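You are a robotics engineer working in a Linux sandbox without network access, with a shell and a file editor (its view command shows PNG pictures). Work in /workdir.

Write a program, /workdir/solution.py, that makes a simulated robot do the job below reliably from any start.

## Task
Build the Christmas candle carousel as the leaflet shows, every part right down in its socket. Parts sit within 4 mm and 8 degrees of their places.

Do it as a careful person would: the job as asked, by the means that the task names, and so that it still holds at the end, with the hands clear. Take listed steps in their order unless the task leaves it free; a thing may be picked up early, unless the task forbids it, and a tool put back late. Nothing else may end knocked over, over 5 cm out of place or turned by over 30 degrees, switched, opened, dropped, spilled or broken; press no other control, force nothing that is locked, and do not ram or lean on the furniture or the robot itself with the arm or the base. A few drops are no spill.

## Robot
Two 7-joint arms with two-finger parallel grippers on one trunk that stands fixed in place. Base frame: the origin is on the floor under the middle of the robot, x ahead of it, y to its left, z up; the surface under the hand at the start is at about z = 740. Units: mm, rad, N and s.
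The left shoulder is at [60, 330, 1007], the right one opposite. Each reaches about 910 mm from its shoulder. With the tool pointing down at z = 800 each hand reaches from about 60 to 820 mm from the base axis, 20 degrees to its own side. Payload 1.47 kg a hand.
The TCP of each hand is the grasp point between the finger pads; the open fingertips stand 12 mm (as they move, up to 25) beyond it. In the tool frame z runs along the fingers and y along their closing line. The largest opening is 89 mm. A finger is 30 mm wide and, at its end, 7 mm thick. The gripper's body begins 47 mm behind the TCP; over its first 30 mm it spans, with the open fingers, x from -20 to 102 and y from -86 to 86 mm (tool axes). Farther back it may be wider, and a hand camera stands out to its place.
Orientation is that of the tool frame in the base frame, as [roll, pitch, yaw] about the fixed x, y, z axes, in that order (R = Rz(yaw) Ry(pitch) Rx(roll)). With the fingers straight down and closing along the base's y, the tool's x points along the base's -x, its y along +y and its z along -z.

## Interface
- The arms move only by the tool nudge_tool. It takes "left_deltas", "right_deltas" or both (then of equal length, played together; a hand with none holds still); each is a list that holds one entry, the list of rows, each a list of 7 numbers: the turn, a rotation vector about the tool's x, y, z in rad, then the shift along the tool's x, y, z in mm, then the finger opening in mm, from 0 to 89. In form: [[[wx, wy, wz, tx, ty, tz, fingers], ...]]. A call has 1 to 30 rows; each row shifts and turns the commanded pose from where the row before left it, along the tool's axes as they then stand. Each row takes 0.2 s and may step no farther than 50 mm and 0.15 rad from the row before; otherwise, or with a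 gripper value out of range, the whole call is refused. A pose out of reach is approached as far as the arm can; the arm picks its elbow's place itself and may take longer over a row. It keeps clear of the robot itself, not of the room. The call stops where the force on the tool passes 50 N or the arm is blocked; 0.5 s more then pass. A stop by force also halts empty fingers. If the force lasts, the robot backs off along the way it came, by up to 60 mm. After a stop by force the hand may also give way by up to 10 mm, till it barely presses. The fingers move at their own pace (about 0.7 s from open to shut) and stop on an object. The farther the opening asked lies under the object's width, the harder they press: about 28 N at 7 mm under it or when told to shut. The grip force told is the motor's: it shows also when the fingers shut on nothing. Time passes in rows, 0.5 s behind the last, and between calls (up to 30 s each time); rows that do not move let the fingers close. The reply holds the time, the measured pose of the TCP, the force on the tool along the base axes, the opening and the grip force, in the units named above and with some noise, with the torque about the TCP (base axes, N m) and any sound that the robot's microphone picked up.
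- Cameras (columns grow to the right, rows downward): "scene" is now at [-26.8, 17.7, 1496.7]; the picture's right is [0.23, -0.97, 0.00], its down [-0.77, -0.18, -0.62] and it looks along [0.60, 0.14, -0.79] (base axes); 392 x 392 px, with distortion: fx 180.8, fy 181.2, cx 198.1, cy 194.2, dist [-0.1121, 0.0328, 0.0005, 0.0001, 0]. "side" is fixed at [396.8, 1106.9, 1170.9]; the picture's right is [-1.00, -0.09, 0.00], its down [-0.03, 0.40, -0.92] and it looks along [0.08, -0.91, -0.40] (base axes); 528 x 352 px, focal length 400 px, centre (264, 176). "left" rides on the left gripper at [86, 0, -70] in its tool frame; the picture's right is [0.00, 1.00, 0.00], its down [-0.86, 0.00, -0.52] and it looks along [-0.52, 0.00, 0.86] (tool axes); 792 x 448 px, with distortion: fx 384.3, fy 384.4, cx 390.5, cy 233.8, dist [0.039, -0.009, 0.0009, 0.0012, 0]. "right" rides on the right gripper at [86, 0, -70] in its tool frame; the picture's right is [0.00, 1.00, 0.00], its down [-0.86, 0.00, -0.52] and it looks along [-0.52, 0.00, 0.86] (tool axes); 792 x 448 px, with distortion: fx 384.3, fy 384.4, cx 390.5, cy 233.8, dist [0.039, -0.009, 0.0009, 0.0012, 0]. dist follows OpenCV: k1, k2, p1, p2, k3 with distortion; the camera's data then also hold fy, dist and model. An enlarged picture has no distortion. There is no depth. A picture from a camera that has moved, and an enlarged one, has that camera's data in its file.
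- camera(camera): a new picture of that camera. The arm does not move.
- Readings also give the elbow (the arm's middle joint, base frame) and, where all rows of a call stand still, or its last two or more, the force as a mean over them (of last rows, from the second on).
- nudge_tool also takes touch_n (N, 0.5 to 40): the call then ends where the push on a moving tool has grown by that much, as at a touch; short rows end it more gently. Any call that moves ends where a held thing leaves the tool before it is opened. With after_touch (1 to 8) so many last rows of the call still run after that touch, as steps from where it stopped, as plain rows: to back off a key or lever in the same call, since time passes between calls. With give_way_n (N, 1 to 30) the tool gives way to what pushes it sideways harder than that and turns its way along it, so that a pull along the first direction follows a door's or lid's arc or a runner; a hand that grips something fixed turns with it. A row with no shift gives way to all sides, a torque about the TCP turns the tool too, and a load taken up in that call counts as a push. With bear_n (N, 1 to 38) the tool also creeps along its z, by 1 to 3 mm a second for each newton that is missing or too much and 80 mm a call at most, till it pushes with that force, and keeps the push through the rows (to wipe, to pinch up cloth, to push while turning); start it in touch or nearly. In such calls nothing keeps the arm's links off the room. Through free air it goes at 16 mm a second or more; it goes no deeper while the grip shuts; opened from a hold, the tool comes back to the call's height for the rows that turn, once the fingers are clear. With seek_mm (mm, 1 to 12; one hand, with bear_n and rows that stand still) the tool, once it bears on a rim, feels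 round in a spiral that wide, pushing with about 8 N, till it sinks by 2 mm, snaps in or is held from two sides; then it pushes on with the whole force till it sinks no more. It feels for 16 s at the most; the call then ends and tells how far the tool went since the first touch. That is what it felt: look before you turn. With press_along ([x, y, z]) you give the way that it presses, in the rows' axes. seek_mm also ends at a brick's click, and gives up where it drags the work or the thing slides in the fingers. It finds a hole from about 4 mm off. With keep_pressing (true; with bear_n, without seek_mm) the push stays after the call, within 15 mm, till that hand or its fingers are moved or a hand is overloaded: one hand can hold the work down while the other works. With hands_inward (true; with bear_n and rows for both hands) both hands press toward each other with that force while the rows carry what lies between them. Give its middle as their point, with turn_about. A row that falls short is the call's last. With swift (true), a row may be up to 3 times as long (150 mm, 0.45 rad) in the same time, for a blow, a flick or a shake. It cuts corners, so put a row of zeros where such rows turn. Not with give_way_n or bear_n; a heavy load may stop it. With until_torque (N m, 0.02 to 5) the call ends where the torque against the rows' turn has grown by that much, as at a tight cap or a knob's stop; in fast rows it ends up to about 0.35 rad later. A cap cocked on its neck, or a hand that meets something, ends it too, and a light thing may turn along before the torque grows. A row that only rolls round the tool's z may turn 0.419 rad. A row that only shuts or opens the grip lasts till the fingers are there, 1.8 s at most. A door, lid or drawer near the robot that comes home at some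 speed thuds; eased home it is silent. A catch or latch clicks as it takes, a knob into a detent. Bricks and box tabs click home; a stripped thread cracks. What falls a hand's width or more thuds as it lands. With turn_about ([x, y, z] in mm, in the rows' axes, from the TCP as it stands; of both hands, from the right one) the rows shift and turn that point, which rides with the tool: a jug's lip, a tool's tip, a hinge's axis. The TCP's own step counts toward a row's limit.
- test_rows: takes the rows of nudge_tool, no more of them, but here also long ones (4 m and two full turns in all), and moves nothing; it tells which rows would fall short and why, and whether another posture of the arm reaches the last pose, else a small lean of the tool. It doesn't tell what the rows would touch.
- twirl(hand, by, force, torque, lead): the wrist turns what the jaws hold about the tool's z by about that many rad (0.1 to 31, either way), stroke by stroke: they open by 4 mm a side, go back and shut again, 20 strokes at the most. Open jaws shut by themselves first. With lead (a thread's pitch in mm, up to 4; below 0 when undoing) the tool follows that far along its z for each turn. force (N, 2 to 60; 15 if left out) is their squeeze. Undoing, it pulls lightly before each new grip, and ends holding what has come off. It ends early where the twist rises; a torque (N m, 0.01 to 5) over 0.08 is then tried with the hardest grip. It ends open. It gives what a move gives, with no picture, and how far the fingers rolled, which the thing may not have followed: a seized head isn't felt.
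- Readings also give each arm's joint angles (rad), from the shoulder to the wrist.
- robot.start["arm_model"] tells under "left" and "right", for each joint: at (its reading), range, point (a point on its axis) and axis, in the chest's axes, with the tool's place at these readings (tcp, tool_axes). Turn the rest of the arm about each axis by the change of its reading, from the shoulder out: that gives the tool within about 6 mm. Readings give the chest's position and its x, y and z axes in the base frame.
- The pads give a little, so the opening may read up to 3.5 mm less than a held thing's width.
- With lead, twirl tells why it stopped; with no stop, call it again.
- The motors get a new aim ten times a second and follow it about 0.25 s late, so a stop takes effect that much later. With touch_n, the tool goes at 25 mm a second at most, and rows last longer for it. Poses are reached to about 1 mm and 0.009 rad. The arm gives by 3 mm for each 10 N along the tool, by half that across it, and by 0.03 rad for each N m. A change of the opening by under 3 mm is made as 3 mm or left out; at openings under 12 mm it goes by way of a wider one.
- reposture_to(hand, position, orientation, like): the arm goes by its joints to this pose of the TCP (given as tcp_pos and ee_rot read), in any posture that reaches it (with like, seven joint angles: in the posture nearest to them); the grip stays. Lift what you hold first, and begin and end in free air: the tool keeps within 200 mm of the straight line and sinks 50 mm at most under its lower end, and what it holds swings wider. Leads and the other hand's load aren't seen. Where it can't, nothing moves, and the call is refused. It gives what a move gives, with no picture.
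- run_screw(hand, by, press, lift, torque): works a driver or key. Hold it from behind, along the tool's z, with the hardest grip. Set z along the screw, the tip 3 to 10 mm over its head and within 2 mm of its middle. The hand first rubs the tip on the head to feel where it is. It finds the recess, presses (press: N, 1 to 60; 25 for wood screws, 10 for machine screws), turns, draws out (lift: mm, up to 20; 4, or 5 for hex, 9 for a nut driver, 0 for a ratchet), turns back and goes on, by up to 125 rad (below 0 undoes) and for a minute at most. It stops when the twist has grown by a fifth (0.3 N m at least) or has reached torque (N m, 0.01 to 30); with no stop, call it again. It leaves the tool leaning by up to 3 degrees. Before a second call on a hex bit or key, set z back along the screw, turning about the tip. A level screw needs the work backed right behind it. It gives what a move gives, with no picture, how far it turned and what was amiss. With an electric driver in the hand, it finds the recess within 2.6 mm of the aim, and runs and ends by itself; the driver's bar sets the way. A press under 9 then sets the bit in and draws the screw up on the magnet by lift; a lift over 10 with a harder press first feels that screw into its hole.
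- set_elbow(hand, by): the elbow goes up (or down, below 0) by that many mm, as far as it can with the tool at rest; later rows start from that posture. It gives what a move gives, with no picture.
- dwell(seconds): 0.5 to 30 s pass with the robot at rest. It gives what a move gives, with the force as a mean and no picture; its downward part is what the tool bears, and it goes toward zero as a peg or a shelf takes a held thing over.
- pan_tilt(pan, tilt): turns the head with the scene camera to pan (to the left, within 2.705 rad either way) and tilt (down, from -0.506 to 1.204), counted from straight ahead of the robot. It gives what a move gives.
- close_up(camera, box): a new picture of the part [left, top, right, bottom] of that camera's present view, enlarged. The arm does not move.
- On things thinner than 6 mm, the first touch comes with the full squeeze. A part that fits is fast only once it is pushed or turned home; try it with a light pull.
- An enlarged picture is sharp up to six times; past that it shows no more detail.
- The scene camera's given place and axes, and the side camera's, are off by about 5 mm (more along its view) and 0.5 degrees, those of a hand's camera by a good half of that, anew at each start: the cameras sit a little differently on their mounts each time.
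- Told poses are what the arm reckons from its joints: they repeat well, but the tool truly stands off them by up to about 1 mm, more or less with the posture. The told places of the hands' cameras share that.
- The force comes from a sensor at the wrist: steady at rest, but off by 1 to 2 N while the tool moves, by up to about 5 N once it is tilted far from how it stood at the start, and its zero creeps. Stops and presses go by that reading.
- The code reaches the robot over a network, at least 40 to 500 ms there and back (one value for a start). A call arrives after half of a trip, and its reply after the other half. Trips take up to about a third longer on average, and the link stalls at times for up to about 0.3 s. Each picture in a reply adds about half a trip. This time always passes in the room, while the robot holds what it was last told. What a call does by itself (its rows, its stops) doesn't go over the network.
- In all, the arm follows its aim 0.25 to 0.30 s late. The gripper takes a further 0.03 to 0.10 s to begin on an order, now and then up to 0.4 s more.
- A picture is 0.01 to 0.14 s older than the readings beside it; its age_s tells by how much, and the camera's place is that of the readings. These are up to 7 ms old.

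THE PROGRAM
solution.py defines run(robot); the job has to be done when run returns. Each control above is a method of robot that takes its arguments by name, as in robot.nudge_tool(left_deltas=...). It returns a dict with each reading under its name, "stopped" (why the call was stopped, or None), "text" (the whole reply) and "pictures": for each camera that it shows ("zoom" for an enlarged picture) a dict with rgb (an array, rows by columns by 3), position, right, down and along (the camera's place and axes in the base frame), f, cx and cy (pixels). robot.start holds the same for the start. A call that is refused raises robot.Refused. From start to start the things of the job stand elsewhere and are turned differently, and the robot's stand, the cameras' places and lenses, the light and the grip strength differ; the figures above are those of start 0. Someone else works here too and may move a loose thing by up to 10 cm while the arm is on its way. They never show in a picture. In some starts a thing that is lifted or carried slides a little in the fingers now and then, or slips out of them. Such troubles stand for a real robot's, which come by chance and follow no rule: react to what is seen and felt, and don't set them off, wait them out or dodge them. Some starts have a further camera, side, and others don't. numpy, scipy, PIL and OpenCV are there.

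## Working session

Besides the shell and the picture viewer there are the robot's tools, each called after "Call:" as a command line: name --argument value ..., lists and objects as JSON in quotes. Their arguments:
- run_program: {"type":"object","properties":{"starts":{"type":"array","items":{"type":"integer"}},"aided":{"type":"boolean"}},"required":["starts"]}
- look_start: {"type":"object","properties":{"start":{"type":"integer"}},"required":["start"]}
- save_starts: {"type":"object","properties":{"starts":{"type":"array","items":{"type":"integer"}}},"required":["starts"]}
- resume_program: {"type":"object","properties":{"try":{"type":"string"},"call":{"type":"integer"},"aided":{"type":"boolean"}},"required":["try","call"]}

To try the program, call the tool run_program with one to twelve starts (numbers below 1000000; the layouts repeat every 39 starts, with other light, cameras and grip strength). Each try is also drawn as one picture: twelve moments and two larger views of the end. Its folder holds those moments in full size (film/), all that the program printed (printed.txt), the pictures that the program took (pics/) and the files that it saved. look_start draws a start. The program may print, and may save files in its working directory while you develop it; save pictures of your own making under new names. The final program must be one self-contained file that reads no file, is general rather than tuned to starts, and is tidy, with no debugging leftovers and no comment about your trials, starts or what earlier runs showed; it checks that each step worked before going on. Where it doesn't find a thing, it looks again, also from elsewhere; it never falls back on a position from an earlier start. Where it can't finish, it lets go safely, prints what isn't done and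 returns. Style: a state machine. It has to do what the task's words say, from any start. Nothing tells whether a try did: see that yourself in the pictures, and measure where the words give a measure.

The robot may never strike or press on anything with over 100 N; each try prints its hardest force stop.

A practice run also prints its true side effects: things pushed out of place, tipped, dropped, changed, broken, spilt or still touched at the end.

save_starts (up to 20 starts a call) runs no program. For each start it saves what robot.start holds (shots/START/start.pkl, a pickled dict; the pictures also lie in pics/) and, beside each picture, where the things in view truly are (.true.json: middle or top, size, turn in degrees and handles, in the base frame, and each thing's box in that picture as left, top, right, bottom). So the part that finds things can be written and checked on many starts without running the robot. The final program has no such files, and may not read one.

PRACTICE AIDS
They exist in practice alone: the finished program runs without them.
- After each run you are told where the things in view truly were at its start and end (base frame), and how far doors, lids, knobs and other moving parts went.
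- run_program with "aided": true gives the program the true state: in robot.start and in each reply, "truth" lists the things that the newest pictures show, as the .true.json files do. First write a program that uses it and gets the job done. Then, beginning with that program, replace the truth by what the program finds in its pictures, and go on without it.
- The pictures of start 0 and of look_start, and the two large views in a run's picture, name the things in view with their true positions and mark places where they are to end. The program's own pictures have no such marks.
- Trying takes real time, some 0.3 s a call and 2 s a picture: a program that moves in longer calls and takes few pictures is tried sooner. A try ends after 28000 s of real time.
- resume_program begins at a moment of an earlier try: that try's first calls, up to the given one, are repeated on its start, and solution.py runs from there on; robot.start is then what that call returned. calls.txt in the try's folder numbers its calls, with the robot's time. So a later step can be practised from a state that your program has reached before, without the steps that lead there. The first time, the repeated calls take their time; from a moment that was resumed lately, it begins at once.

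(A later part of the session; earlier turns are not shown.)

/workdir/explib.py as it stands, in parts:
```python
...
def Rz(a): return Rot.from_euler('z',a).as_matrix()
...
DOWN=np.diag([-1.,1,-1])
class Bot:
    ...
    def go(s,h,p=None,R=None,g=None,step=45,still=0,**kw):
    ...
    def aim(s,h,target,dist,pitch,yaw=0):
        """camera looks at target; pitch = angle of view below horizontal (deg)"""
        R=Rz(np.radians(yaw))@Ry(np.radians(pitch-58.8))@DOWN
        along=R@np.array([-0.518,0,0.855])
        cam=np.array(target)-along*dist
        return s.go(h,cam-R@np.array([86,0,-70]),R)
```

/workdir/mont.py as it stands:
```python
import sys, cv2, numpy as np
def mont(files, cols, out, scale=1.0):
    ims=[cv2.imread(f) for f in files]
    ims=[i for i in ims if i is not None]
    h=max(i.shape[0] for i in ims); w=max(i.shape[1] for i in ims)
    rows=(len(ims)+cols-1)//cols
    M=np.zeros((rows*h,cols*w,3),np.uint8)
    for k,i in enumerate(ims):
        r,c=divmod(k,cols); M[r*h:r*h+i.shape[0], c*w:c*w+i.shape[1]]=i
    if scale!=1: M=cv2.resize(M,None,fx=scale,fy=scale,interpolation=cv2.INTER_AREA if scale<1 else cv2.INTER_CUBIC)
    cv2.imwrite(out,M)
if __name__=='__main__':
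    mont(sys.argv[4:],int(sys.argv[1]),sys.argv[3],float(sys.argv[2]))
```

Call:
run_program --starts '[0]'

```text
start 0: the program ran to its end; ended at 144 s after 114 calls; force stops 0; side effects: none; picture: runs/007_start0/film.png
truly, at the start (base frame, mm): carousel base middle [559.0, 158.0, 761.0], turned -78.0 degrees; carousel post middle [654.0, 509.0, 814.0], turned -74.0 degrees; small red candle middle [608.0, 496.0, 783.0], turned -74.0 degrees; carousel post middle [666.0, 464.0, 814.0], turned -74.0 degrees; small red candle middle [620.0, 452.0, 783.0], turned -74.0 degrees; carousel post middle [678.0, 420.0, 814.0], turned -74.0 degrees; small red candle middle [632.0, 407.0, 783.0], turned -74.0 degrees; carousel post middle [691.0, 376.0, 814.0], turned -74.0 degrees; small red candle middle [645.0, 363.0, 783.0], turned -74.0 degrees; carousel turntable middle [481.0, 387.0, 832.0], turned 96.0 degrees; little fir tree middle [354.0, -141.0, 769.0], turned -85.0 degrees; little fir tree middle [401.0, 76.0, 769.0], turned -96.0 degrees; little fir tree middle [377.0, -52.0, 769.0], turned 57.0 degrees; carousel cross middle [445.0, 568.0, 746.0], turned -48.0 degrees; carousel hub middle [429.0, -289.0, 750.0], turned 32.0 degrees; carousel vane middle [417.0, -169.0, 746.0], turned 73.0 degrees
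truly, at the end (base frame, mm): carousel base middle [559.0, 158.0, 761.0], turned -78.0 degrees; carousel post middle [654.0, 509.0, 814.0], turned -74.0 degrees; small red candle middle [608.0, 496.0, 783.0], turned -74.0 degrees; carousel post middle [666.0, 464.0, 814.0], turned -74.0 degrees; small red candle middle [620.0, 452.0, 783.0], turned -74.0 degrees; carousel post middle [678.0, 420.0, 814.0], turned -74.0 degrees; small red candle middle [632.0, 407.0, 783.0], turned -74.0 degrees; carousel post middle [691.0, 376.0, 814.0], turned -74.0 degrees; small red candle middle [645.0, 363.0, 783.0], turned -74.0 degrees; carousel turntable middle [481.0, 387.0, 832.0], turned 96.0 degrees; little fir tree middle [354.0, -141.0, 769.0], turned -85.0 degrees; little fir tree middle [401.0, 76.0, 769.0], turned -96.0 degrees; little fir tree middle [377.0, -52.0, 769.0], turned 57.0 degrees; carousel cross middle [445.0, 568.0, 746.0], turned -48.0 degrees; carousel hub middle [429.0, -289.0, 750.0], turned 32.0 degrees; carousel vane middle [417.0, -169.0, 746.0], turned 73.0 degrees
 [0.093, 0.005, 0.148, 2.084, -0.026, 0.653, 0.061]
left_elbow: [111.9, 317.0, 1300.1]
right_tcp_pos: [451.6, -101.3, 1027.0]
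right_ee_rot: [3.14, 0.0, 3.142]
right_force: [-0.1, 0.1, 0.1]
right_ft_torque: [-0.
zero ([0.0, -0.5, -0.1], [-1, -1, 3])
small 0 [[-0.2, -0.5, -0.1], [-0.5, -0.5, -0.1], [-0.8, -0.5, -0.1], [0.2, -0.1, -0.3], [-0.1, -0.2, -0.3], [-0.4, -0.2, -0.3], [-0.6, -0.2, -0.3], [-0.9, -0.2, -0.3], [-0.1, 0.2, -0.2], [-0.5, 0.1, -0.2]]
back 0 [[-0.2, 0.1, -0.2], [0.0, 0.1, -0.2], [-0.6, -0.2, -0.3], [-0.4, -0.1, -0.2], [-0.1, -0.2, -0.2], [0.1, -0.2, -0.2], [0.4, -0.2, -0.2], [-0.4, -0.4, -0.6], [-0.1, -0.3, -0.5], [0.0, -0.3, -0.5]]
small 1 [[0.1, -0.6, -0.5], [-0.2, 0.2, -0.3], [-0.2, -0.2, -0.2], [-0.2, -0.5, -0.2], [-0.2, -0.8, -0.2], [-0.2, -1.0, -0.2], [0.8, 0.2, -0.2], [0.8, -0.3, -0.3], [0.8, -0.6, -0.3], [0.8, -0.8, -0.2]]
back 1 [[0.8, -0.6, -0.2], [0.8, -0.3, -0.3], [0.8, -0.1, -0.2], [0.8, 0.2, -0.2], [-0.1, -0.9, -0.3], [0.0, -0.5, -0.3], [0.0, -0.2, -0.3], [0.0, 0.0, -0.3], [0.0, 0.2, -0.3], [0.0, 0.5, -0.3]]
small 2 [[0.1, -0.7, 0.9], [0.1, -0.5, 0.3], [0.1, -0.5, 0.0], [0.1, -0.5, -0.2], [0.1, -0.5, -0.5], [0.3, -0.2, 0.3], [0.3, -0.2, -0.0], [0.3, -0.2, -0.2], [0.3, -0.2, -0.5], [0.3, -0.2, -0.7]]
back 2 [[0.3, -0.2, -0.5], [0.3, -0.2, -0.3], [0.3, -0.2, 0.0], [0.3, -0.2, 0.2], [0.3, -0.2, 0.5], [0.3, -0.4, -0.4], [0.3, -0.5, 0.0], [0.3, -0.5, 0.3], [0.3, -0.5, 0.5], [0.1, -0.5, -0.4]]
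jump ([-0.2, -0.2, 0.2], [-1, -1, 3]) ([-0.3, -0.3, 0.3], [-1, -1, 3])
jump ([0.1, 0.1, -0.2], [-1, -2, 3]) ([0.1, 0.2, -0.2], [0, 0, 3])
jump ([0.3, 0.1, -0.3], [1, -1, 2]) ([0.5, 0.2, 0.0], [1, 0, 3])
jump ([-0.1, 0.3, 0.0], [0, 1, 3]) ([-0.2, 0.2, -0.1], [0, 1, 3])
jump ([0.1, 0.2, 0.1], [0, 0, 3]) ([-0.3, 0.1, -0.2], [0, 0, 3])
jump ([0.2, -0.2, -0.1], [0, -2, 3]) ([0.0, -0.1, -0.1], [-1, 0, 3])
slow ([-0.1, 0.3, 0.2], [-1, 0, 3])
slow ([0.0, -0.3, -0.6], [-1, 0, 3])
slow ([-0.1, 0.3, -2.0], [-1, 0, 3])
slow ([0.1, -0.6, -1.1], [-1, 0, 3])
slow ([0.7, -0.3, -1.1], [-1, -1, 3])
slow ([-0.2, -1.0, -2.3], [1, 1, 3])
down [[0.1, -1.0, -1.4], [-0.3, -1.1, -2.1], [-0.2, -0.8, -1.3], [0.1, -1.0, -1.9], [0.0, -1.2, -1.7], [0.1, -1.2, -2.1], [0.2, -1.2, -1.9], [0.2, -1.2, -1.9], [0.2, -1.2, -1.7], [0.2, -1.1, -2.2], [-0.1, -1.2, -1.6], [0.4, -1.2, -2.3], [0.3, -1.2, -1.9], [0.2, -1.3, -2.3]]
touch [[0.2, -1.3, -2.0], [0.2, -1.1, -1.7], [0.1, -1.4, -2.0], [0.1, -1.2, -1.5], [0.3, -1.4, -2.2], [0.4, -0.3, -1.5], [0.2, -0.4, -2.2], [0.0, -0.9, -2.2]]
```

```bash
cd /workdir
mkdir -p src; cat > src/a_geom.py <<'EOF'
import itertools

import cv2
import numpy as np
from scipy import ndimage, optimize
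from scipy.spatial import cKDTree
from scipy.spatial.transform import Rotation

PI = np.pi
X, Y, Z = np.eye(3)


# ---------------------------------------------------------------- rigid motions

def rot(vector):
    return Rotation.from_rotvec(vector).as_matrix()


def rotvec(R):
    return Rotation.from_matrix(R).as_rotvec()


def frame(p=(0, 0, 0), R=None):
    T = np.eye(4)
    T[:3, 3] = p
    if R is not None:
        T[:3, :3] = R
    return T


def flat(x, y, z, yaw=0.0):
    return frame((x, y, z), rot(Z * yaw))


def inv(T):
    return frame(-T[:3, :3].T @ T[:3, 3], T[:3, :3].T)


def apply(T, points):
    return np.asarray(points, float) @ T[:3, :3].T + T[:3, 3]


def shifted(T, by):
    return frame(T[:3, 3] + by, T[:3, :3])


def turned(T, vector, about):
    """T turned by a rotation vector about a point."""
    R = rot(vector)
    return frame(about + R @ (T[:3, 3] - about), R @ T[:3, :3])


def unit(v):
    return v / np.maximum(np.linalg.norm(v, axis=-1, keepdims=True), 1e-12)


def norm(v):
    return float(np.linalg.norm(v))


def heading(angle):
    return np.array([np.cos(angle), np.sin(angle), 0.0])


def bearing_of(v):
    return float(np.arctan2(v[1], v[0]))


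def wrap(angle, period=2 * PI):
    return (angle + period / 2) % period - period / 2


def angle_between(a, b):
    return float(np.arctan2(norm(np.cross(a, b)), np.dot(a, b)))


def swing(a, b):
    """The shortest rotation vector that takes direction a to b."""
    return unit(np.cross(a, b)) * angle_between(a, b)


# ---------------------------------------------------------------- meshes

class Mesh:
    """Triangles with a material each, and the edges that can show in a picture."""

    def __init__(self, *pieces):
        starts = np.cumsum([0] + [len(p[0]) for p in pieces])
        self.V = np.vstack([p[0] for p in pieces])
        self.F = np.vstack([p[1] + s for p, s in zip(pieces, starts)])
        self.material = np.concatenate([np.full(len(p[1]), p[2]) for p in pieces])
        a, b, c = (self.V[self.F[:, k]] for k in range(3))
        across = np.cross(b - a, c - a)
        self.area = np.linalg.norm(across, axis=1) / 2
        self.normal = unit(across)
        faces = {}
        for k, (i, j, m) in enumerate(self.F):
            if self.area[k] > 1e-6:
                for edge in ((i, j), (j, m), (m, i)):
                    faces.setdefault((min(edge), max(edge)), []).append(k)
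        self.E = np.array(list(faces))
        self.sides = np.array([(f[0], f[-1]) for f in faces.values()])
        bend = np.sum(self.normal[self.sides[:, 0]] * self.normal[self.sides[:, 1]], 1)
        self.crease = (bend < 0.8) | (self.sides[:, 0] == self.sides[:, 1])
        self.middle = (self.V.min(0) + self.V.max(0)) / 2
        self.radius = np.linalg.norm(self.V - self.middle, axis=1).max()
        self.samples = {}

    def surface(self, spacing):
        """Points spread over the surface, with the face that each lies on."""
        if spacing not in self.samples:
            random = np.random.default_rng(0)
            count = int(12 * self.area.sum() / spacing ** 2) + 1
            face = random.choice(len(self.F), count, p=self.area / self.area.sum())
            points = np.einsum('nk,nkd->nd', random.dirichlet([1, 1, 1], count), self.V[self.F[face]])
            _, keep = np.unique(np.round(points / spacing), axis=0, return_index=True)
            self.samples[spacing] = points[keep], face[keep]
        return self.samples[spacing]


def lathe(profile, material, at=(0, 0), n=32):
    """A solid of revolution; the profile (radius, z) runs outward along the bottom and then up."""
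    a = np.arange(n) * 2 * PI / n
    grow = 2 / (1 + np.cos(PI / n))
    V = np.vstack([np.c_[at[0] + grow * r * np.cos(a), at[1] + grow * r * np.sin(a), np.full(n, z)]
                   for r, z in profile])
    i, j = np.arange(n), (np.arange(n) + 1) % n
    F = []
    for k in range(len(profile) - 1):
        low, high = k * n, k * n + n
        if profile[k][0] == 0:
            F.append(np.c_[np.full(n, low), high + j, high + i])
        elif profile[k + 1][0] == 0:
            F.append(np.c_[low + i, low + j, np.full(n, high)])
        else:
            F += [np.c_[low + i, low + j, high + j], np.c_[low + i, high + j, high + i]]
    return V, np.vstack(F), material


def prism(outline, low, high, material, T=np.eye(4)):
    """An upright prism on a counter-clockwise outline that can be seen whole from its middle."""
    outline = np.asarray(outline, float)
    n = len(outline)
    ring = np.vstack([outline, outline.mean(0)])
    V = np.vstack([np.c_[ring, np.full(n + 1, low)], np.c_[ring, np.full(n + 1, high)]])
    i, j, m = np.arange(n), (np.arange(n) + 1) % n, np.full(n, n)
    up = n + 1
    F = np.vstack([np.c_[m, j, i], np.c_[i, j, j + up], np.c_[i, j + up, i + up], np.c_[m, i, j] + up])
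    return apply(T, V), F, material


def block(xs, ys, zs, material, T=np.eye(4)):
    return prism([(xs[0], ys[0]), (xs[1], ys[0]), (xs[1], ys[1]), (xs[0], ys[1])], *zs, material, T)


def patch(outline, z, material, T=np.eye(4)):
    """A mark on a face that looks up, such as a stripe or the mouth of a hole."""
    n = len(outline)
    V = np.c_[np.asarray(outline, float), np.full(n, z)]
    return apply(T, V), np.c_[np.zeros(n - 2, int), np.arange(1, n - 1), np.arange(2, n)], material


def ring_of(radius, count, phase=0.0):
    return [radius * heading(phase + 2 * PI * k / count)[:2] for k in range(count)]
EOF
cat > src/c_fit.py <<'EOF'


# ---------------------------------------------------------------- pictures and edge fitting

class View:
    """An undistorted picture, its camera's pose, and the bodies that may hide things in it."""

    def __init__(self, picture, T, screens=()):
        self.rgb = np.ascontiguousarray(picture['rgb'])
        self.f = picture['f']
        self.centre = np.array([picture['cx'], picture['cy']]) - 0.5
        self.size = np.array(self.rgb.shape[1::-1])
        self.T = T
        self.screens = list(screens)
        self.blurs = {}

    def pixels(self, seen):
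        return self.f * seen[..., :2] / np.maximum(seen[..., 2:], 1.0) + self.centre

    def project(self, points):
        return self.pixels(apply(inv(self.T), points))

    def inside(self, uv, border=0):
        return np.all((uv >= border) & (uv <= self.size - 1 - border), axis=-1)

    def on_level(self, uv, z):
        """Where the rays of these pixels meet the level z."""
        xy = (np.asarray(uv, float) - self.centre) / self.f
        ray = np.concatenate([xy, np.ones_like(xy[..., :1])], -1) @ self.T[:3, :3].T
        return self.T[:3, 3] + ray * (z - self.T[2, 3]) / np.minimum(ray[..., 2:], -0.02)

    def scale_at(self, point):
        """Pixels to the millimetre."""
        return self.f / max(apply(inv(self.T), point)[2], 20.0)

    def sample(self, uv, blur):
        if blur not in self.blurs:
            smooth = cv2.GaussianBlur(self.rgb.astype(np.float32), (0, 0), blur)
            self.blurs[blur] = np.sqrt(smooth / (smooth.mean() + 1) + 0.05)
        return np.stack([ndimage.map_coordinates(self.blurs[blur][..., k], [uv[..., 1], uv[..., 0]],
                                                 order=1, mode='nearest') for k in range(3)], -1)

    def hidden(self, seen, bodies):
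        """Which of these points, in camera axes, lie behind one of the bodies (mesh, pose)."""
        out = np.zeros(len(seen), bool)
        ray = seen[:, :2] / seen[:, 2:]
        for mesh, pose in bodies if len(seen) else ():
            T = inv(self.T) @ pose
            corners = apply(T, mesh.V)[mesh.F]
            normal = mesh.normal @ T[:3, :3].T
            level = np.sum(normal * corners[:, 0], 1)
            front = (level < 0) & (corners[..., 2].min(1) > 5)
            corners, normal, level = corners[front], normal[front], level[front]
            shape = corners[..., :2] / corners[..., 2:]
            low, high = shape.min(1), shape.max(1)
            i, k = np.nonzero((ray[:, None, 0] >= low[:, 0]) & (ray[:, None, 0] <= high[:, 0])
                              & (ray[:, None, 1] >= low[:, 1]) & (ray[:, None, 1] <= high[:, 1]))
            d = shape[k] - ray[i, None]
            e = np.roll(d, -1, axis=1)
            within = np.all(d[..., 0] * e[..., 1] - d[..., 1] * e[..., 0] <= 0, axis=1)
            toward = np.sum(normal[k] * seen[i], 1)
            before = (toward - level[k] < -0.25)
            out[i[within & before]] = True
        return out


def contour(view, mesh, pose, others=(), count=500):
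    """Visible points of the mesh's outline and creases: edge, place along it, point and direction."""
    T = inv(view.T) @ pose
    eye = inv(T)[:3, 3]
    front = np.sum(mesh.normal * (eye - mesh.V[mesh.F[:, 0]]), 1) > 0
    one, two = front[mesh.sides[:, 0]], front[mesh.sides[:, 1]]
    edges = np.nonzero((one != two) | (mesh.crease & one))[0]
    ends = view.pixels(apply(T, mesh.V[mesh.E[edges]]))
    length = np.minimum(np.linalg.norm(ends[:, 1] - ends[:, 0], axis=1), 3000) + 1e-9
    run = np.cumsum(length)
    marks = np.arange(1.0, run[-1], max(run[-1] / (2 * count), 3.0))
    k = np.searchsorted(run, marks)
    edge, along = edges[k], 1 - (run[k] - marks) / length[k]
    a, b = mesh.V[mesh.E[edge, 0]], mesh.V[mesh.E[edge, 1]]
    points = a + (b - a) * along[:, None]
    seen = apply(T, points)
    keep = np.nonzero((seen[:, 2] > 20) & view.inside(view.pixels(seen), 4))[0]
    keep = keep[~view.hidden(seen[keep], [(mesh, pose), *others, *view.screens])]
    return edge[keep], along[keep], points[keep], unit(b - a)[keep]


def edge_normals(view, pose, points, directions):
    uv = view.project(apply(pose, points))
    tangent = unit(view.project(apply(pose, points + 0.1 * directions)) - uv)
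    return uv, np.c_[-tangent[:, 1], tangent[:, 0]]


def find_edges(view, uv, normal, reach):
    """The offset of the likeliest picture edge along each normal, and how clear it is (0 to 1)."""
    pitch = max(0.5, reach / 14)
    blur = 1.0 if reach < 8 else 1.6
    offsets = np.arange(-np.ceil(reach / pitch) - 2, np.ceil(reach / pitch) + 2.5) * pitch
    tangent = np.c_[normal[:, 1], -normal[:, 0]]
    line = uv[:, None] + offsets[:, None] * normal[:, None]
    colour = sum(view.sample(line + side * tangent[:, None], blur) for side in (-1.5, 0, 1.5)) / 3
    slope = np.linalg.norm(colour[:, 2:] - colour[:, :-2], axis=2) / (2 * pitch)
    left, mid, right = slope[:, :-2], slope[:, 1:-1], slope[:, 2:]
    offsets = offsets[2:-2]
    merit = np.where((mid >= left) & (mid > right), np.sqrt(mid), 0) / (1 + 2 * (offsets / reach) ** 2)
    rows, best = np.arange(len(uv)), merit.argmax(1)
    a, b, c = left[rows, best], mid[rows, best], right[rows, best]
    found = offsets[best] + pitch * np.clip((a - c) / np.minimum(2 * (a - 2 * b + c), -1e-9), -0.5, 0.5)
    clear = np.clip((b - 0.006) / 0.02, 0, 1) * (merit[rows, best] > 0)
    return found, clear


class Fit:
    """A fitted pose, the share of the outline that was found, and how well the pose is determined."""

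    def __init__(self, pose, share, points, information):
        self.pose, self.share, self.points, self.information = pose, share, points, information


def fit_pose(mesh, pose, views, spread, reach=3.0, others=(), pivot=None, expected=None):
    """Moves the pose until the mesh's edges lie on the pictures' edges.

    spread holds how far the pose may lie from the expected one: three turns (rad) and three
    shifts (mm) of the pivot along the base axes. reach (mm) is how far edges are sought at first.
    """
    pivot = mesh.middle if pivot is None else pivot
    expected = pose if expected is None else expected
    prior = np.diag(1 / np.asarray(spread, float) ** 2)
    share, total, information = 0.0, 0, prior
    for width in (reach, reach * 0.7, reach * 0.45, reach * 0.25, reach * 0.12, 0, 0):
        matches = []
        for view in views:
            _, _, points, directions = contour(view, mesh, pose, others)
            if len(points):
                uv, normal = edge_normals(view, pose, points, directions)
                pixels = max(width * view.scale_at(apply(pose, pivot)), 2.5)
                found, clear = find_edges(view, uv, normal, pixels)
                matches.append((view, points, normal, uv + found[:, None] * normal, clear, pixels))
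        if not matches:
            return Fit(pose, 0.0, 0, prior)
        for _ in range(4):
            centre = apply(pose, pivot)
            information = prior.copy()
            pull = prior @ np.r_[rotvec(expected[:3, :3] @ pose[:3, :3].T), apply(expected, pivot) - centre]
            good = total = 0
            for view, points, normal, target, clear, pixels in matches:
                world = apply(pose, points)
                seen = apply(inv(view.T), world)
                miss = np.sum(normal * (target - view.pixels(seen)), 1)
                depth = seen[:, 2:]
                slope = np.c_[normal, -np.sum(normal * seen[:, :2] / depth, 1)] * view.f / depth
                slope = slope @ view.T[:3, :3].T
                J = np.c_[np.cross(world - centre, slope), slope]
                scale = pixels / 3.5
                weight = clear / (1 + (miss / scale) ** 2) ** 2 / (2 * scale) ** 2
                information += J.T @ (J * weight[:, None])
                pull += J.T @ (miss * weight)
                good += np.sum((clear > 0.1) & (np.abs(miss) < 1.3))
                total += len(miss)
            step = np.linalg.solve(information, pull)
            pose = shifted(turned(pose, step[:3], centre), step[3:])
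            share = good / total
    return Fit(pose, share, total, information)
EOF
cat explib.py > solution.py; cat >> solution.py <<'EOF'
def run(robot):
    b=Bot(robot); log=[]; s0=robot.start
    def zoom(h,target,half,tag):
        b.st=robot.dwell(seconds=0.5)
        p,R=b.pose(h); c=s0['pictures'][h]
        p0=np.array(s0[h+'_tcp_pos']); R0=Rot.from_euler('xyz',s0[h+'_ee_rot']).as_matrix()
        C=R@R0.T@np.array([c['right'],c['down'],c['along']]).T; pos=p+R@R0.T@(c['position']-p0)
        q=C.T@(np.array(target)-pos); u=c['cx']+c['f']*q[0]/q[2]; v=c['cy']+c['f']*q[1]/q[2]; r=half*c['f']/q[2]
        r=robot.close_up(camera=h,box=[max(0,int(u-r*1.75)),max(0,int(v-r)),min(792,int(u+r*1.75)),min(448,int(v+r))])
        log.append((dict(b.st),r['pictures']['zoom'],h,tag))
    def rep(h,P,R,like): 
        b.st=robot.reposture_to(hand=h,position=list(P),orientation=Rot.from_matrix(R).as_euler('xyz').tolist(),like=like)
    def view(h,t,d,pitch,yaw,half,tag):
        b.aim(h,t,d,pitch,yaw); zoom(h,t,half,tag)
    h='left'
    b.go('right',[300,-400,1100])
    rep(h,[520,158,1000],Rz(np.pi-0.3)@DOWN,[0.3,0.2,0,1.7,0,1.2,0])
    for pitch,yaw,d in [(90,160,230),(60,160,230),(60,100,230),(85,100,230),(60,40,250),(60,100,300),(60,160,300),(60,220,230),(60,280,250),(40,200,260),(110,160,250)]:
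        view(h,[559,158,770],d,pitch,yaw,105,'base')
    zoom(h,[559,158,770],40,'base'); zoom(h,[559,158,770],200,'base')
    b.go(h,[520,158,1100],Rz(np.pi)@DOWN)
    b.go(h,[520,400,1100],Rz(np.pi)@DOWN)
    for pitch,yaw,d in [(60,180,300),(35,180,330),(30,230,300),(22,270,330)]:
        view(h,[481,387,830],d,pitch,yaw,105,'turntable'); zoom(h,[481,387,770],50,'turntable')
    for pitch,yaw,d in [(30,290,250),(30,250,250)]:
        view(h,[654,509,815],d,pitch,yaw,75,'post'); zoom(h,[608,496,785],45,'candle')
    b.go(h,[500,600,1000])
    for pitch,yaw,d in [(85,200,230),(45,220,230)]:
        view(h,[445,568,750],d,pitch,yaw,85,'cross')
    b.go(h,[400,600,1100])
    h='right'
    rep(h,[480,-200,1000],Rz(np.pi+0.3)@DOWN,[0.3,0.2,0,1.7,0,1.2,0])
    for pitch,yaw,d in [(90,190,190),(50,190,190),(30,130,210),(30,250,210),(30,190,210)]:
        view(h,[540,-190,765],d,pitch,yaw,55,'rackvane')
    for pitch,yaw,d in [(90,190,190),(50,190,190),(30,90,210),(30,250,210),(25,170,230)]:
        view(h,[417,-169,750],d,pitch,yaw,50,'vane')
    for pitch,yaw,d in [(25,200,210),(60,200,200)]:
        view(h,[377,-52,770],d,pitch,yaw,36,'tree')
    for pitch,yaw,d in [(35,200,210),(80,200,200)]:
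        view(h,[429,-289,750],d,pitch,yaw,36,'hub')
    b.go(h,[500,-330,830],Rz(np.pi)@DOWN)
    for g in (89,60,40,25,14,8,0):
        b.go(h,g=g,still=5); r=robot.close_up(camera=h,box=[90,180,700,448] if g>30 else [230,250,560,448]); log.append((dict(b.st),r['pictures']['zoom'],h,'finger'))
    pickle.dump(log,open('log.pkl','wb'))
EOF
```

```text
(no output)
```

Call:
run_program --starts '[0]'

```text
start 0: the program ran to its end; ended at 211 s after 137 calls; force stops 0; side effects: none; picture: runs/008_start0/film.png
truly, at the start (base frame, mm): carousel base middle [559.0, 158.0, 761.0], turned -78.0 degrees; carousel post middle [654.0, 509.0, 814.0], turned -74.0 degrees; small red candle middle [608.0, 496.0, 783.0], turned -74.0 degrees; carousel post middle [666.0, 464.0, 814.0], turned -74.0 degrees; small red candle middle [620.0, 452.0, 783.0], turned -74.0 degrees; carousel post middle [678.0, 420.0, 814.0], turned -74.0 degrees; small red candle middle [632.0, 407.0, 783.0], turned -74.0 degrees; carousel post middle [691.0, 376.0, 814.0], turned -74.0 degrees; small red candle middle [645.0, 363.0, 783.0], turned -74.0 degrees; carousel turntable middle [481.0, 387.0, 832.0], turned 96.0 degrees; little fir tree middle [354.0, -141.0, 769.0], turned -85.0 degrees; little fir tree middle [401.0, 76.0, 769.0], turned -96.0 degrees; little fir tree middle [377.0, -52.0, 769.0], turned 57.0 degrees; carousel cross middle [445.0, 568.0, 746.0], turned -48.0 degrees; carousel hub middle [429.0, -289.0, 750.0], turned 32.0 degrees; carousel vane middle [417.0, -169.0, 746.0], turned 73.0 degrees
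truly, at the end (base frame, mm): carousel base middle [559.0, 158.0, 761.0], turned -78.0 degrees; carousel post middle [654.0, 509.0, 814.0], turned -74.0 degrees; small red candle middle [608.0, 496.0, 783.0], turned -74.0 degrees; carousel post middle [666.0, 464.0, 814.0], turned -74.0 degrees; small red candle middle [620.0, 452.0, 783.0], turned -74.0 degrees; carousel post middle [678.0, 420.0, 814.0], turned -74.0 degrees; small red candle middle [632.0, 407.0, 783.0], turned -74.0 degrees; carousel post middle [691.0, 376.0, 814.0], turned -74.0 degrees; small red candle middle [645.0, 363.0, 783.0], turned -74.0 degrees; carousel turntable middle [481.0, 387.0, 832.0], turned 96.0 degrees; little fir tree middle [354.0, -141.0, 769.0], turned -85.0 degrees; little fir tree middle [401.0, 76.0, 769.0], turned -96.0 degrees; little fir tree middle [377.0, -52.0, 769.0], turned 57.0 degrees; carousel cross middle [445.0, 568.0, 746.0], turned -48.0 degrees; carousel hub middle [429.0, -289.0, 750.0], turned 32.0 degrees; carousel vane middle [417.0, -169.0, 746.0], turned 73.0 degrees
276, -0.473, 2.85, -1.634, 0.162, 1.676]
right -> [ 443.  -164.4  839.5] at [ 443.2 -163.2  839.1] rot err 0.004 F [0.3, -0.3, -0.4] gap 88.8 0.1 [1.215, 0.188, -0.833, 2.257, 0.213, 0.925, 0.061]
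right -> [ 417.  -241.7  835. ] at [ 416.9 -242.3  835. ] rot err 0.004 F [0.2, 0.0, -0.2] gap 88.8 0.0 [1.054, -0.164, -1.037, 2.613, 0.585, 0.688, 1.126]
right -> [ 441.9 -100.6  835. ] at [ 441.9 -100.5  835.9] rot err 0.009 F [0.4, -0.2, -0.3] gap 88.8 0.0 [1.21, 0.485, -0.611, 1.892, -0.014, 1.253, -0.618]
right -> [ 513.5 -186.   836.8] at [ 513.6 -184.9  835.9] rot err 0.007 F [0.3, -0.1, -0.6] gap 88.8 0.1 [0.756, 0.77, -0.749, 1.531, 0.59, 1.663, 0.035]
right -> [452.1 -24.7 848.4] at [451.2 -24.7 849. ] rot err 0.002 F [0.4, -0.1, -0.2] gap 88.8 0.1 [1.004, 0.789, -0.599, 1.37, 0.456, 1.71, -0.005]
right -> [391.5 -46.7 871.3] at [392.  -46.6 870.7] rot err 0.003 F [0.3, -0.1, -0.2] gap 88.8 0.1 [1.492, 0.016, -0.784, 2.332, 0.007, 0.777, 0.358]
right -> [ 490.1 -266.8  841. ] at [ 491.  -266.5  841.5] rot err 0.007 F [0.1, 0.4, -0.6] gap 88.8 0.1 [0.963, 0.539, -0.89, 1.904, 0.3, 1.314, -0.431]
right -> [ 410.1 -295.9  850.5] at [ 409.3 -296.2  850.9] rot err 0.005 F [-0.3, -0.1, -0.3] gap 88.8 0.1 [0.757, -0.506, -0.902, 2.894, -0.749, 0.314, 0.192]
right -> [ 500. -330.  830.] at [ 500.4 -330.7  830.1] rot err 0.001 F [0.1, -0.1, -0.1] gap 88.8 0.0 [1.204, 0.347, -1.218, 2.313, 0.48, 0.764, -0.353]
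right -> [ 500.4 -330.7  830.1] at [ 500.5 -330.6  830.1] rot err 0.0 F [0.0, 0.0, 0.0] gap 88.8 0.0 [1.204, 0.347, -1.218, 2.313, 0.48, 0.764, -0.353]
right -> [ 500.5 -330.6  830.1] at [ 500.1 -329.8  829.9] rot err 0.0 F [0.1, 0.0, -0.1] gap 60.0 0.0 [1.208, 0.346, -1.22, 2.314, 0.478, 0.764, -0.351]
right -> [ 500.1 -329.8  829.9] at [ 500.1 -329.8  829.9] rot err 0.0 F [0.2, -0.1, 0.0] gap 40.0 0.0 [1.208, 0.346, -1.22, 2.314, 0.478, 0.764, -0.351]
right -> [ 500.1 -329.8  829.9] at [ 500.1 -329.8  829.9] rot err 0.0 F [0.2, -0.1, -0.1] gap 24.8 0.1 [1.208, 0.346, -1.22, 2.314, 0.478, 0.764, -0.351]
right -> [ 500.1 -329.8  829.9] at [ 500.1 -329.8  829.9] rot err 0.0 F [0.2, -0.1, -0.1] gap 14.0 0.1 [1.208, 0.346, -1.22, 2.314, 0.478, 0.764, -0.351]
right -> [ 500.1 -329.8  829.9] at [ 500.1 -329.8  829.9] rot err 0.0 F [0.2, -0.1, -0.2] gap 8.0 0.0 [1.208, 0.346, -1.22, 2.314, 0.478, 0.764, -0.351]
right -> [ 500.1 -329.8  829.9] at [ 500.1 -329.8  829.9] rot err 0.0 F [0.2, 0.0, -0.2] gap 0.0 22.1 [1.208, 0.346, -1.22, 2.314, 0.478, 0.764, -0.351]
```

```bash
cd /workdir; cat > dev.py <<'EOF'
import glob,pickle,json,sys,os
for _f in sorted(glob.glob('/workdir/src/*.py')):
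    if os.path.basename(_f)[0] in os.environ.get('SRC','abcdefghijklmnopqrstuvwxyz'):
        exec(compile(open(_f).read(),_f,'exec'))
from mont import mont
np.set_printoptions(precision=2,suppress=True,linewidth=200)
def camT(c):
    R=np.array([c['right'],c['down'],c['along']],float).T; u,_,v=np.linalg.svd(R)
    return frame(c['position'],u@v)
def toolT(st,h): return frame(st[h+'_tcp_pos'],Rotation.from_euler('xyz',st[h+'_ee_rot']).as_matrix())
def overlay(view,bodies,scale=1,found=True):
    im=cv2.resize(view.rgb[...,::-1],None,fx=scale,fy=scale,interpolation=cv2.INTER_CUBIC)
    for k,(m,T) in enumerate(bodies):
        _,_,p,d=contour(view,m,T,[b for j,b in enumerate(bodies) if j!=k],count=700)
        if not len(p): continue
        uv=view.project(apply(T,p))
        for u in uv: 
            x,y=np.round((u+.5)*scale-.5).astype(int); im[y,x]=(255,255,0)
    return im
def show(ims,cols,scale=1,out='/workdir/tmp/m.png'):
    fs=[]
    for k,im in enumerate(ims): cv2.imwrite(f'/workdir/tmp/r{k}.png',im); fs.append(f'/workdir/tmp/r{k}.png')
    mont(fs,cols,out,scale)
EOF
cat > pm.py <<'EOF'
from dev import *
def base(p):
    P=[lathe([(0,0),(100,0),(100,p['h']-p['ch']),(100-p['cr'],p['h']),(0,p['h'])],0,n=64)]
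    P.append(lathe([(8,p['h']),(8,42),(p['b1'],42),(p['b2'],42-p['b3']),(p['b2'],25)],1,n=24))
    for a in ring_of(p['sr'],4,PI/4):
        P.append(lathe([(p['so'],p['h']),(p['so'],p['sh']-p['sc']),(p['so']-p['sc'],p['sh']),(p['s1'],p['sh']),(p['s2'],p['sh']-p['s3']),(p['s2'],20)],2,a,n=24))
    for a in ring_of(p['kr'],4):
        P.append(lathe([(p['kf'],p['h']),(p['kf'],p['h']+p['kt']),(p['ko'],p['h']+p['kt']),(p['ko'],p['kh']),(p['k1'],p['kh']),(p['k2'],p['kh']-p['k3']),(p['k2'],20)],1,a,n=24))
    return Mesh(*P)
base0=dict(h=18,ch=3,cr=3,b1=4,b2=2.7,b3=1.3,sr=70,so=11.5,sh=32,sc=1.5,s1=5.3,s2=4.3,s3=1,kr=86,kf=13.5,kt=1,ko=10,kh=35,k1=8.5,k2=7.5,k3=1)
def parfit(make,p,views,poses,spread,fixed=(),iters=5,reach=(2.5,1.5,1,.6,.4,.3),others=(),each=True):
    """views: list; poses: list of pose per view (each refit w/ prior) """
    p=dict(p); keys=[k for k in p if k not in fixed]; p0=dict(p); poses=list(poses); exp=list(poses)
    for it,rc in enumerate(reach):
        m=make(p); dV=[(make({**p,k:p[k]+0.01}).V-m.V)/0.01 for k in keys]
        nb=len(views) if each else 1
        n=len(keys)+6*nb; rows=[]
        for j,v in enumerate(views):
            T=poses[j]; e,t,pts,d=contour(v,m,T,others,count=900)
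            uv,nn=edge_normals(v,T,pts,d); px=max(rc*v.scale_at(apply(T,m.middle)),2.5)
            f,c=find_edges(v,uv,nn,px)
            w=apply(T,pts); s=apply(inv(v.T),w); sl=np.c_[nn,-np.sum(nn*s[:,:2]/s[:,2:],1)]*v.f/s[:,2:]@v.T[:3,:3].T
            J=np.zeros((len(e),n)); o=len(keys)+6*(j if each else 0)
            J[:,o:o+6]=np.c_[np.cross(w-apply(T,m.middle),sl),sl]
            for k,D in enumerate(dV): J[:,k]=np.sum(sl*((D[m.E[e,0]]*(1-t[:,None])+D[m.E[e,1]]*t[:,None])@T[:3,:3].T),1)
            rows.append((J,f,c,np.full(len(f),px/3.5)))
        J,f,c,sc=[np.concatenate(x) for x in zip(*rows)]
        pr=np.r_[np.full(len(keys),1/1.0**2),np.tile(1/np.array(spread)**2,nb)]
        x0=np.r_[[p0[k]-p[k] for k in keys],np.concatenate([np.r_[rotvec(exp[j][:3,:3]@poses[j][:3,:3].T),apply(exp[j],m.middle)-apply(poses[j],m.middle)] for j in range(nb)])]
        x=np.zeros(n)
        for _ in range(8):
            r=f-J@x; w=c/(1+(r/sc)**2)**2/(2*sc)**2; H=J.T@(J*w[:,None])+np.diag(pr); x=np.linalg.solve(H,J.T@(f*w)+pr*x0)
        for k,key in enumerate(keys): p[key]+=x[k]
        for j in range(len(views)):
            o=len(keys)+6*(j if each else 0); poses[j]=shifted(turned(poses[j],x[o:o+3],apply(poses[j],m.middle)),x[o+3:o+6])
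    sd=np.sqrt(np.diag(np.linalg.inv(H)))
    print(' '.join(f'{k}={p[k]:.2f}({sd[i]:.2f})' for i,k in enumerate(keys)),'| inl',np.mean((np.abs(r)<1.3)&(c>.1)).round(2),'med',np.median(np.abs(r[c>.5])).round(2))
    return p,poses
L=pickle.load(open('runs/008_start0/log.pkl','rb'))
EOF
cat > t1.py <<'EOF'
from pm import *
V=[View(c,camT(c)) for st,c,h,t in L if t=='base']; S=[st for st,c,h,t in L if t=='base']
T0=flat(559,158,740,np.radians(-78)); m=base(base0)
poses=[fit_pose(m,T0,[v],[.02]*3+[4]*3,reach=6).pose for v in V]
p,poses=parfit(base,base0,V,poses,[.02]*3+[4]*3)
m=base(p)
fits=[fit_pose(m,T,[v],[.05]*3+[10]*3,reach=1) for v,T in zip(V,poses)]
for f in fits: print(f.pose[:3,3],np.degrees(rotvec(f.pose[:3,:3]@T0[:3,:3].T)),round(f.share,2))
# hand-eye
def res(x):
    D=frame(x[3:6],rot(x[:3])); B=shifted(turned(T0,x[6:9],T0[:3,3]),x[9:12]); out=[]
    for v,f in zip(V,fits):
        P=v.T@D@inv(v.T)@f.pose
        out+= [*(rotvec(P[:3,:3]@B[:3,:3].T)*300),*(P[:3,3]-B[:3,3])]
    return np.array(out)
r=optimize.least_squares(res,np.zeros(12)); print(np.degrees(r.x[:3]),r.x[3:6],np.degrees(r.x[6:9]),r.x[9:]); print(r.fun.reshape(-1,6))
pickle.dump(frame(r.x[3:6],rot(r.x[:3])),open('tmp/Dleft.pkl','wb'))
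show([overlay(V[k],[(m,fits[k].pose)]) for k in (1,9,11,4)],2)
EOF
time python3 t1.py
```

```text
h=19.99(0.10) ch=3.31(0.06) cr=3.05(0.03) b1=4.12(0.07) b2=2.54(0.18) b3=2.24(0.49) sr=68.93(0.03) so=10.95(0.02) sh=33.46(0.10) sc=0.93(0.03) s1=4.12(0.04) s2=4.19(0.09) s3=1.01(1.00) kr=84.94(0.02) kf=13.51(0.02) kt=0.75(0.08) ko=9.86(0.02) kh=35.85(0.10) k1=8.26(0.03) k2=7.82(0.06) k3=2.35(0.64) | inl 0.82 med 0.33
[562.4  159.16 739.76] [-0.45  0.54 -0.08] 0.69
[561.52 159.59 736.7 ] [-0.32 -0.39 -0.01] 0.94
[561.87 157.71 736.92] [-0.37 -0.08 -0.02] 0.89
[562.13 156.58 737.79] [-0.45 -0.15 -0.06] 0.86
[560.07 156.8  737.18] [-0.17  0.25 -0.01] 0.88
[561.87 157.15 736.82] [-0.39 -0.1  -0.02] 0.92
[561.88 159.44 736.58] [-0.28 -0.37 -0.01] 0.94
[559.85 160.37 737.11] [ 0.14 -0.42  0.01] 0.89
[558.62 159.35 737.32] [ 0.26 -0.12  0.  ] 0.87
[559.6  159.81 736.6 ] [-0.06 -0.59  0.01] 0.92
[561.62 159.83 744.09] [ 0.31  0.19 -0.03] 0.62
[557.12 157.13 741.64] [-0.88  0.37  0.43] 0.41
[561.55 159.96 744.19] [ 0.12  0.37 -0.18] 0.63
[-0.17 -0.11  0.06] [ 1.94  1.62 -0.23] [-0.1   0.03 -0.08] [ 0.23  0.57 -0.52]
[[-1.01  3.35 -0.34  0.43  0.02  0.5 ]
 [-0.54 -1.44 -0.2  -0.06  0.28 -1.45]
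 [-0.47 -0.73 -0.23  0.83  0.81 -1.23]
 [-0.89 -1.26 -0.26  1.04  0.07 -1.26]
 [-0.04  0.3  -0.17  1.46  0.63 -0.93]
 [-0.57 -0.81 -0.27  0.92  0.44 -1.22]
 [-0.34 -1.33 -0.22  0.17  0.32 -1.46]
 [ 0.92 -1.46 -0.09  0.06 -0.6  -1.01]
 [ 0.98 -0.63 -0.13  1.16 -0.95 -0.78]
 [ 0.   -2.34 -0.14 -0.5  -0.63 -0.91]
 [ 3.06  1.48  0.16 -0.32  0.71  4.04]
 [-3.17  2.43  2.54 -4.82 -1.97  1.59]
 [ 2.08  2.43 -0.65 -0.39  0.85  4.14]]
real	0m6.894s
user	0m7.609s
sys	0m0.333s
```

View /workdir/tmp/m.png

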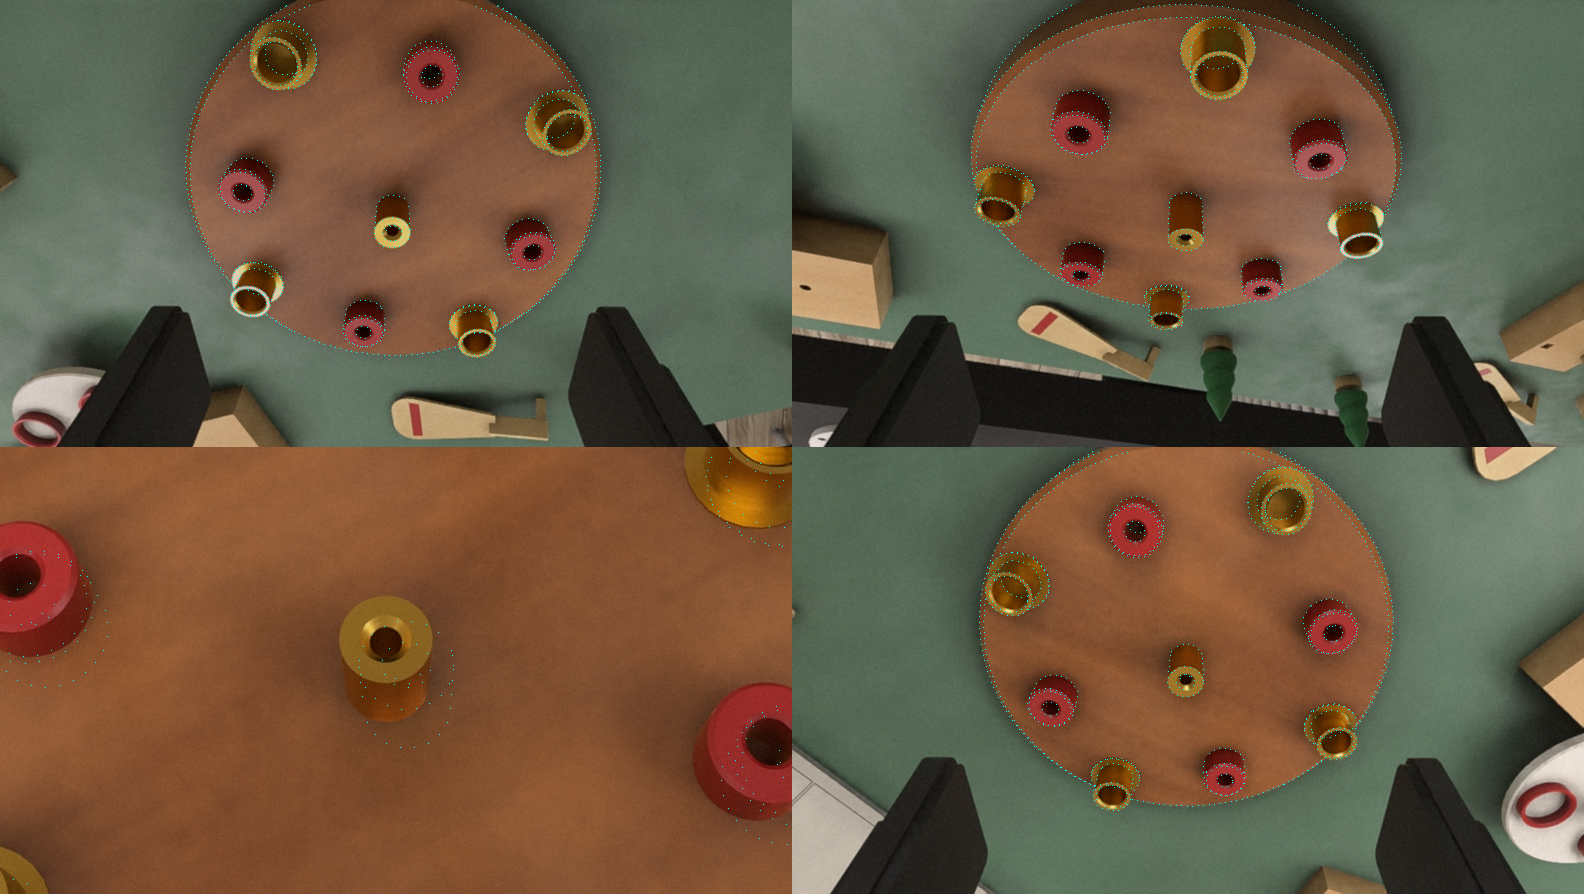

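```bash
cd /workdir; cat >> src/c_fit.py <<'EOF'


def slide_to_edges(view, mesh, pose, spread, reach, others=()):
    """Shifts the pose by up to reach mm across the picture, to where its outline meets most edges."""
    _, _, points, directions = contour(view, mesh, pose, others, count=200)
    if len(points) < 10:
        return pose
    uv, normal = edge_normals(view, pose, points, directions)
    centre = apply(pose, points).mean(0)
    pixels = reach * view.scale_at(centre)
    pitch = max(1.0, pixels / 16)
    smooth = cv2.GaussianBlur(view.rgb.astype(np.float32), (0, 0), max(1.0, 0.6 * pitch))
    smooth = np.sqrt(smooth / (smooth.mean() + 1) + 0.05)
    gy, gx = np.gradient(smooth, axis=(0, 1))
    steps = np.arange(-np.ceil(pixels / pitch), np.ceil(pixels / pitch) + 1) * pitch
    grid = np.array(list(itertools.product(steps, steps)))
    u, v = np.moveaxis(np.clip(np.round(uv + grid[:, None]).astype(int), 0, view.size - 1), -1, 0)
    across = np.linalg.norm(gx[v, u] * normal[:, :1] + gy[v, u] * normal[:, 1:], axis=-1)
    along = np.linalg.norm(gx[v, u] * normal[:, 1:] - gy[v, u] * normal[:, :1], axis=-1)
    score = np.clip(across - along, 0, 0.05 / max(1.0, 0.6 * pitch)).mean(1)
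    best = grid[np.argmax(score * (1 - 0.1 * np.sum(grid ** 2, 1) / pixels ** 2))]
    J = (view.project(centre + np.eye(3)) - view.project(centre)).T
    cover = np.diag(np.asarray(spread[3:], float) ** 2)
    return shifted(pose, cover @ J.T @ np.linalg.solve(J @ cover @ J.T + 0.25 * np.eye(2), best))
EOF
cat > t1.py <<'EOF'
from pm import *
V=[View(c,camT(c)) for st,c,h,t in L if t=='base']; S=[st for st,c,h,t in L if t=='base']
T0=flat(559,158,740,np.radians(-78)); base0.update(h=20,sr=69,kr=85,so=11,sh=34,kh=36,s1=4.6,s2=4.2,sc=1.2,s3=.5,k1=8.3,k2=7.5,ko=9.8); m=base(base0)
sp=[.02]*3+[4]*3
poses=[fit_pose(m,slide_to_edges(v,m,T0,sp,7),[v],sp,reach=2).pose for v in V]
p,poses=parfit(base,base0,V,poses,sp,reach=(1,.7,.5,.4,.3,.3))
m=base(p)
fits=[fit_pose(m,T,[v],[.05]*3+[10]*3,reach=1) for v,T in zip(V,poses)]
def res(x):
    D=frame(x[3:6],rot(x[:3])); B=shifted(turned(T0,x[6:9],T0[:3,3]),x[9:12]); out=[]
    for v,f in zip(V,fits):
        P=v.T@D@inv(v.T)@f.pose
        out+= [*(rotvec(P[:3,:3]@B[:3,:3].T)*300),*(P[:3,3]-B[:3,3])]
    return np.array(out)
r=optimize.least_squares(res,np.zeros(12)); print(np.degrees(r.x[:3]),r.x[3:6],np.degrees(r.x[6:9]),r.x[9:]); print(np.c_[r.fun.reshape(-1,6),[f.share for f in fits]])
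pickle.dump(frame(r.x[3:6],rot(r.x[:3])),open('tmp/Dleft.pkl','wb'))
show([L[k][1]['rgb'][::-1,::-1,::-1] for k in (16,20,21,22,29,30,31,34,35,36,37,39,41,45,46)],3,.85)
print([(k,l[3]) for k,l in enumerate(L)][13:])
EOF
time python3 t1.py
```

```text
h=20.13(0.09) ch=3.25(0.06) cr=3.08(0.03) b1=4.21(0.07) b2=2.59(0.08) b3=2.05(0.22) sr=68.95(0.02) so=10.97(0.02) sh=33.67(0.09) sc=0.92(0.03) s1=4.07(0.04) s2=4.26(0.08) s3=0.53(1.00) kr=84.94(0.02) kf=13.50(0.02) kt=0.76(0.07) ko=9.86(0.02) kh=36.01(0.10) k1=8.26(0.03) k2=7.90(0.06) k3=2.09(0.65) | inl 0.89 med 0.27
[-0.37 -0.03 -0.15] [ 1.72  1.13 -2.75] [-0.06 -0.13  0.09] [1.08 0.64 0.66]
[[-0.2  -0.13 -0.03 -0.23  0.14 -0.07  0.88]
 [-0.13  0.16  0.05 -0.13 -0.11 -0.42  0.93]
 [ 0.39 -0.03 -0.02  0.07 -0.09 -0.21  0.9 ]
 [-0.18 -0.07 -0.1   0.05  0.22 -0.08  0.87]
 [ 0.23  0.18  0.08 -0.04  0.13  0.15  0.87]
 [ 0.24 -0.17 -0.08  0.06 -0.27 -0.05  0.92]
 [-0.05  0.4   0.02 -0.13 -0.08 -0.3   0.94]
 [ 0.25  0.29  0.14 -0.11 -0.15  0.    0.89]
 [-0.28  0.33  0.08  0.23 -0.24  0.25  0.88]
 [-0.04 -0.31 -0.04  0.11 -0.22 -0.27  0.93]
 [-0.23 -0.2  -0.07  0.06  0.2   0.3   0.84]
 [ 0.09 -0.13  0.03  0.05  0.23  0.39  0.9 ]
 [-0.1  -0.32 -0.07  0.01  0.23  0.3   0.83]]
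[(13, 'turntable'), (14, 'turntable'), (15, 'turntable'), (16, 'turntable'), (17, 'turntable'), (18, 'turntable'), (19, 'turntable'), (20, 'turntable'), (21, 'post'), (22, 'candle'), (23, 'post'), (24, 'candle'), (25, 'cross'), (26, 'cross'), (27, 'rackvane'), (28, 'rackvane'), (29, 'rackvane'), (30, 'rackvane'), (31, 'rackvane'), (32, 'vane'), (33, 'vane'), (34, 'vane'), (35, 'vane'), (36, 'vane'), (37, 'tree'), (38, 'tree'), (39, 'hub'), (40, 'hub'), (41, 'finger'), (42, 'finger'), (43, 'finger'), (44, 'finger'), (45, 'finger'), (46, 'finger'), (47, 'finger')]
real	0m6.975s
user	0m7.807s
sys	0m0.232s
```

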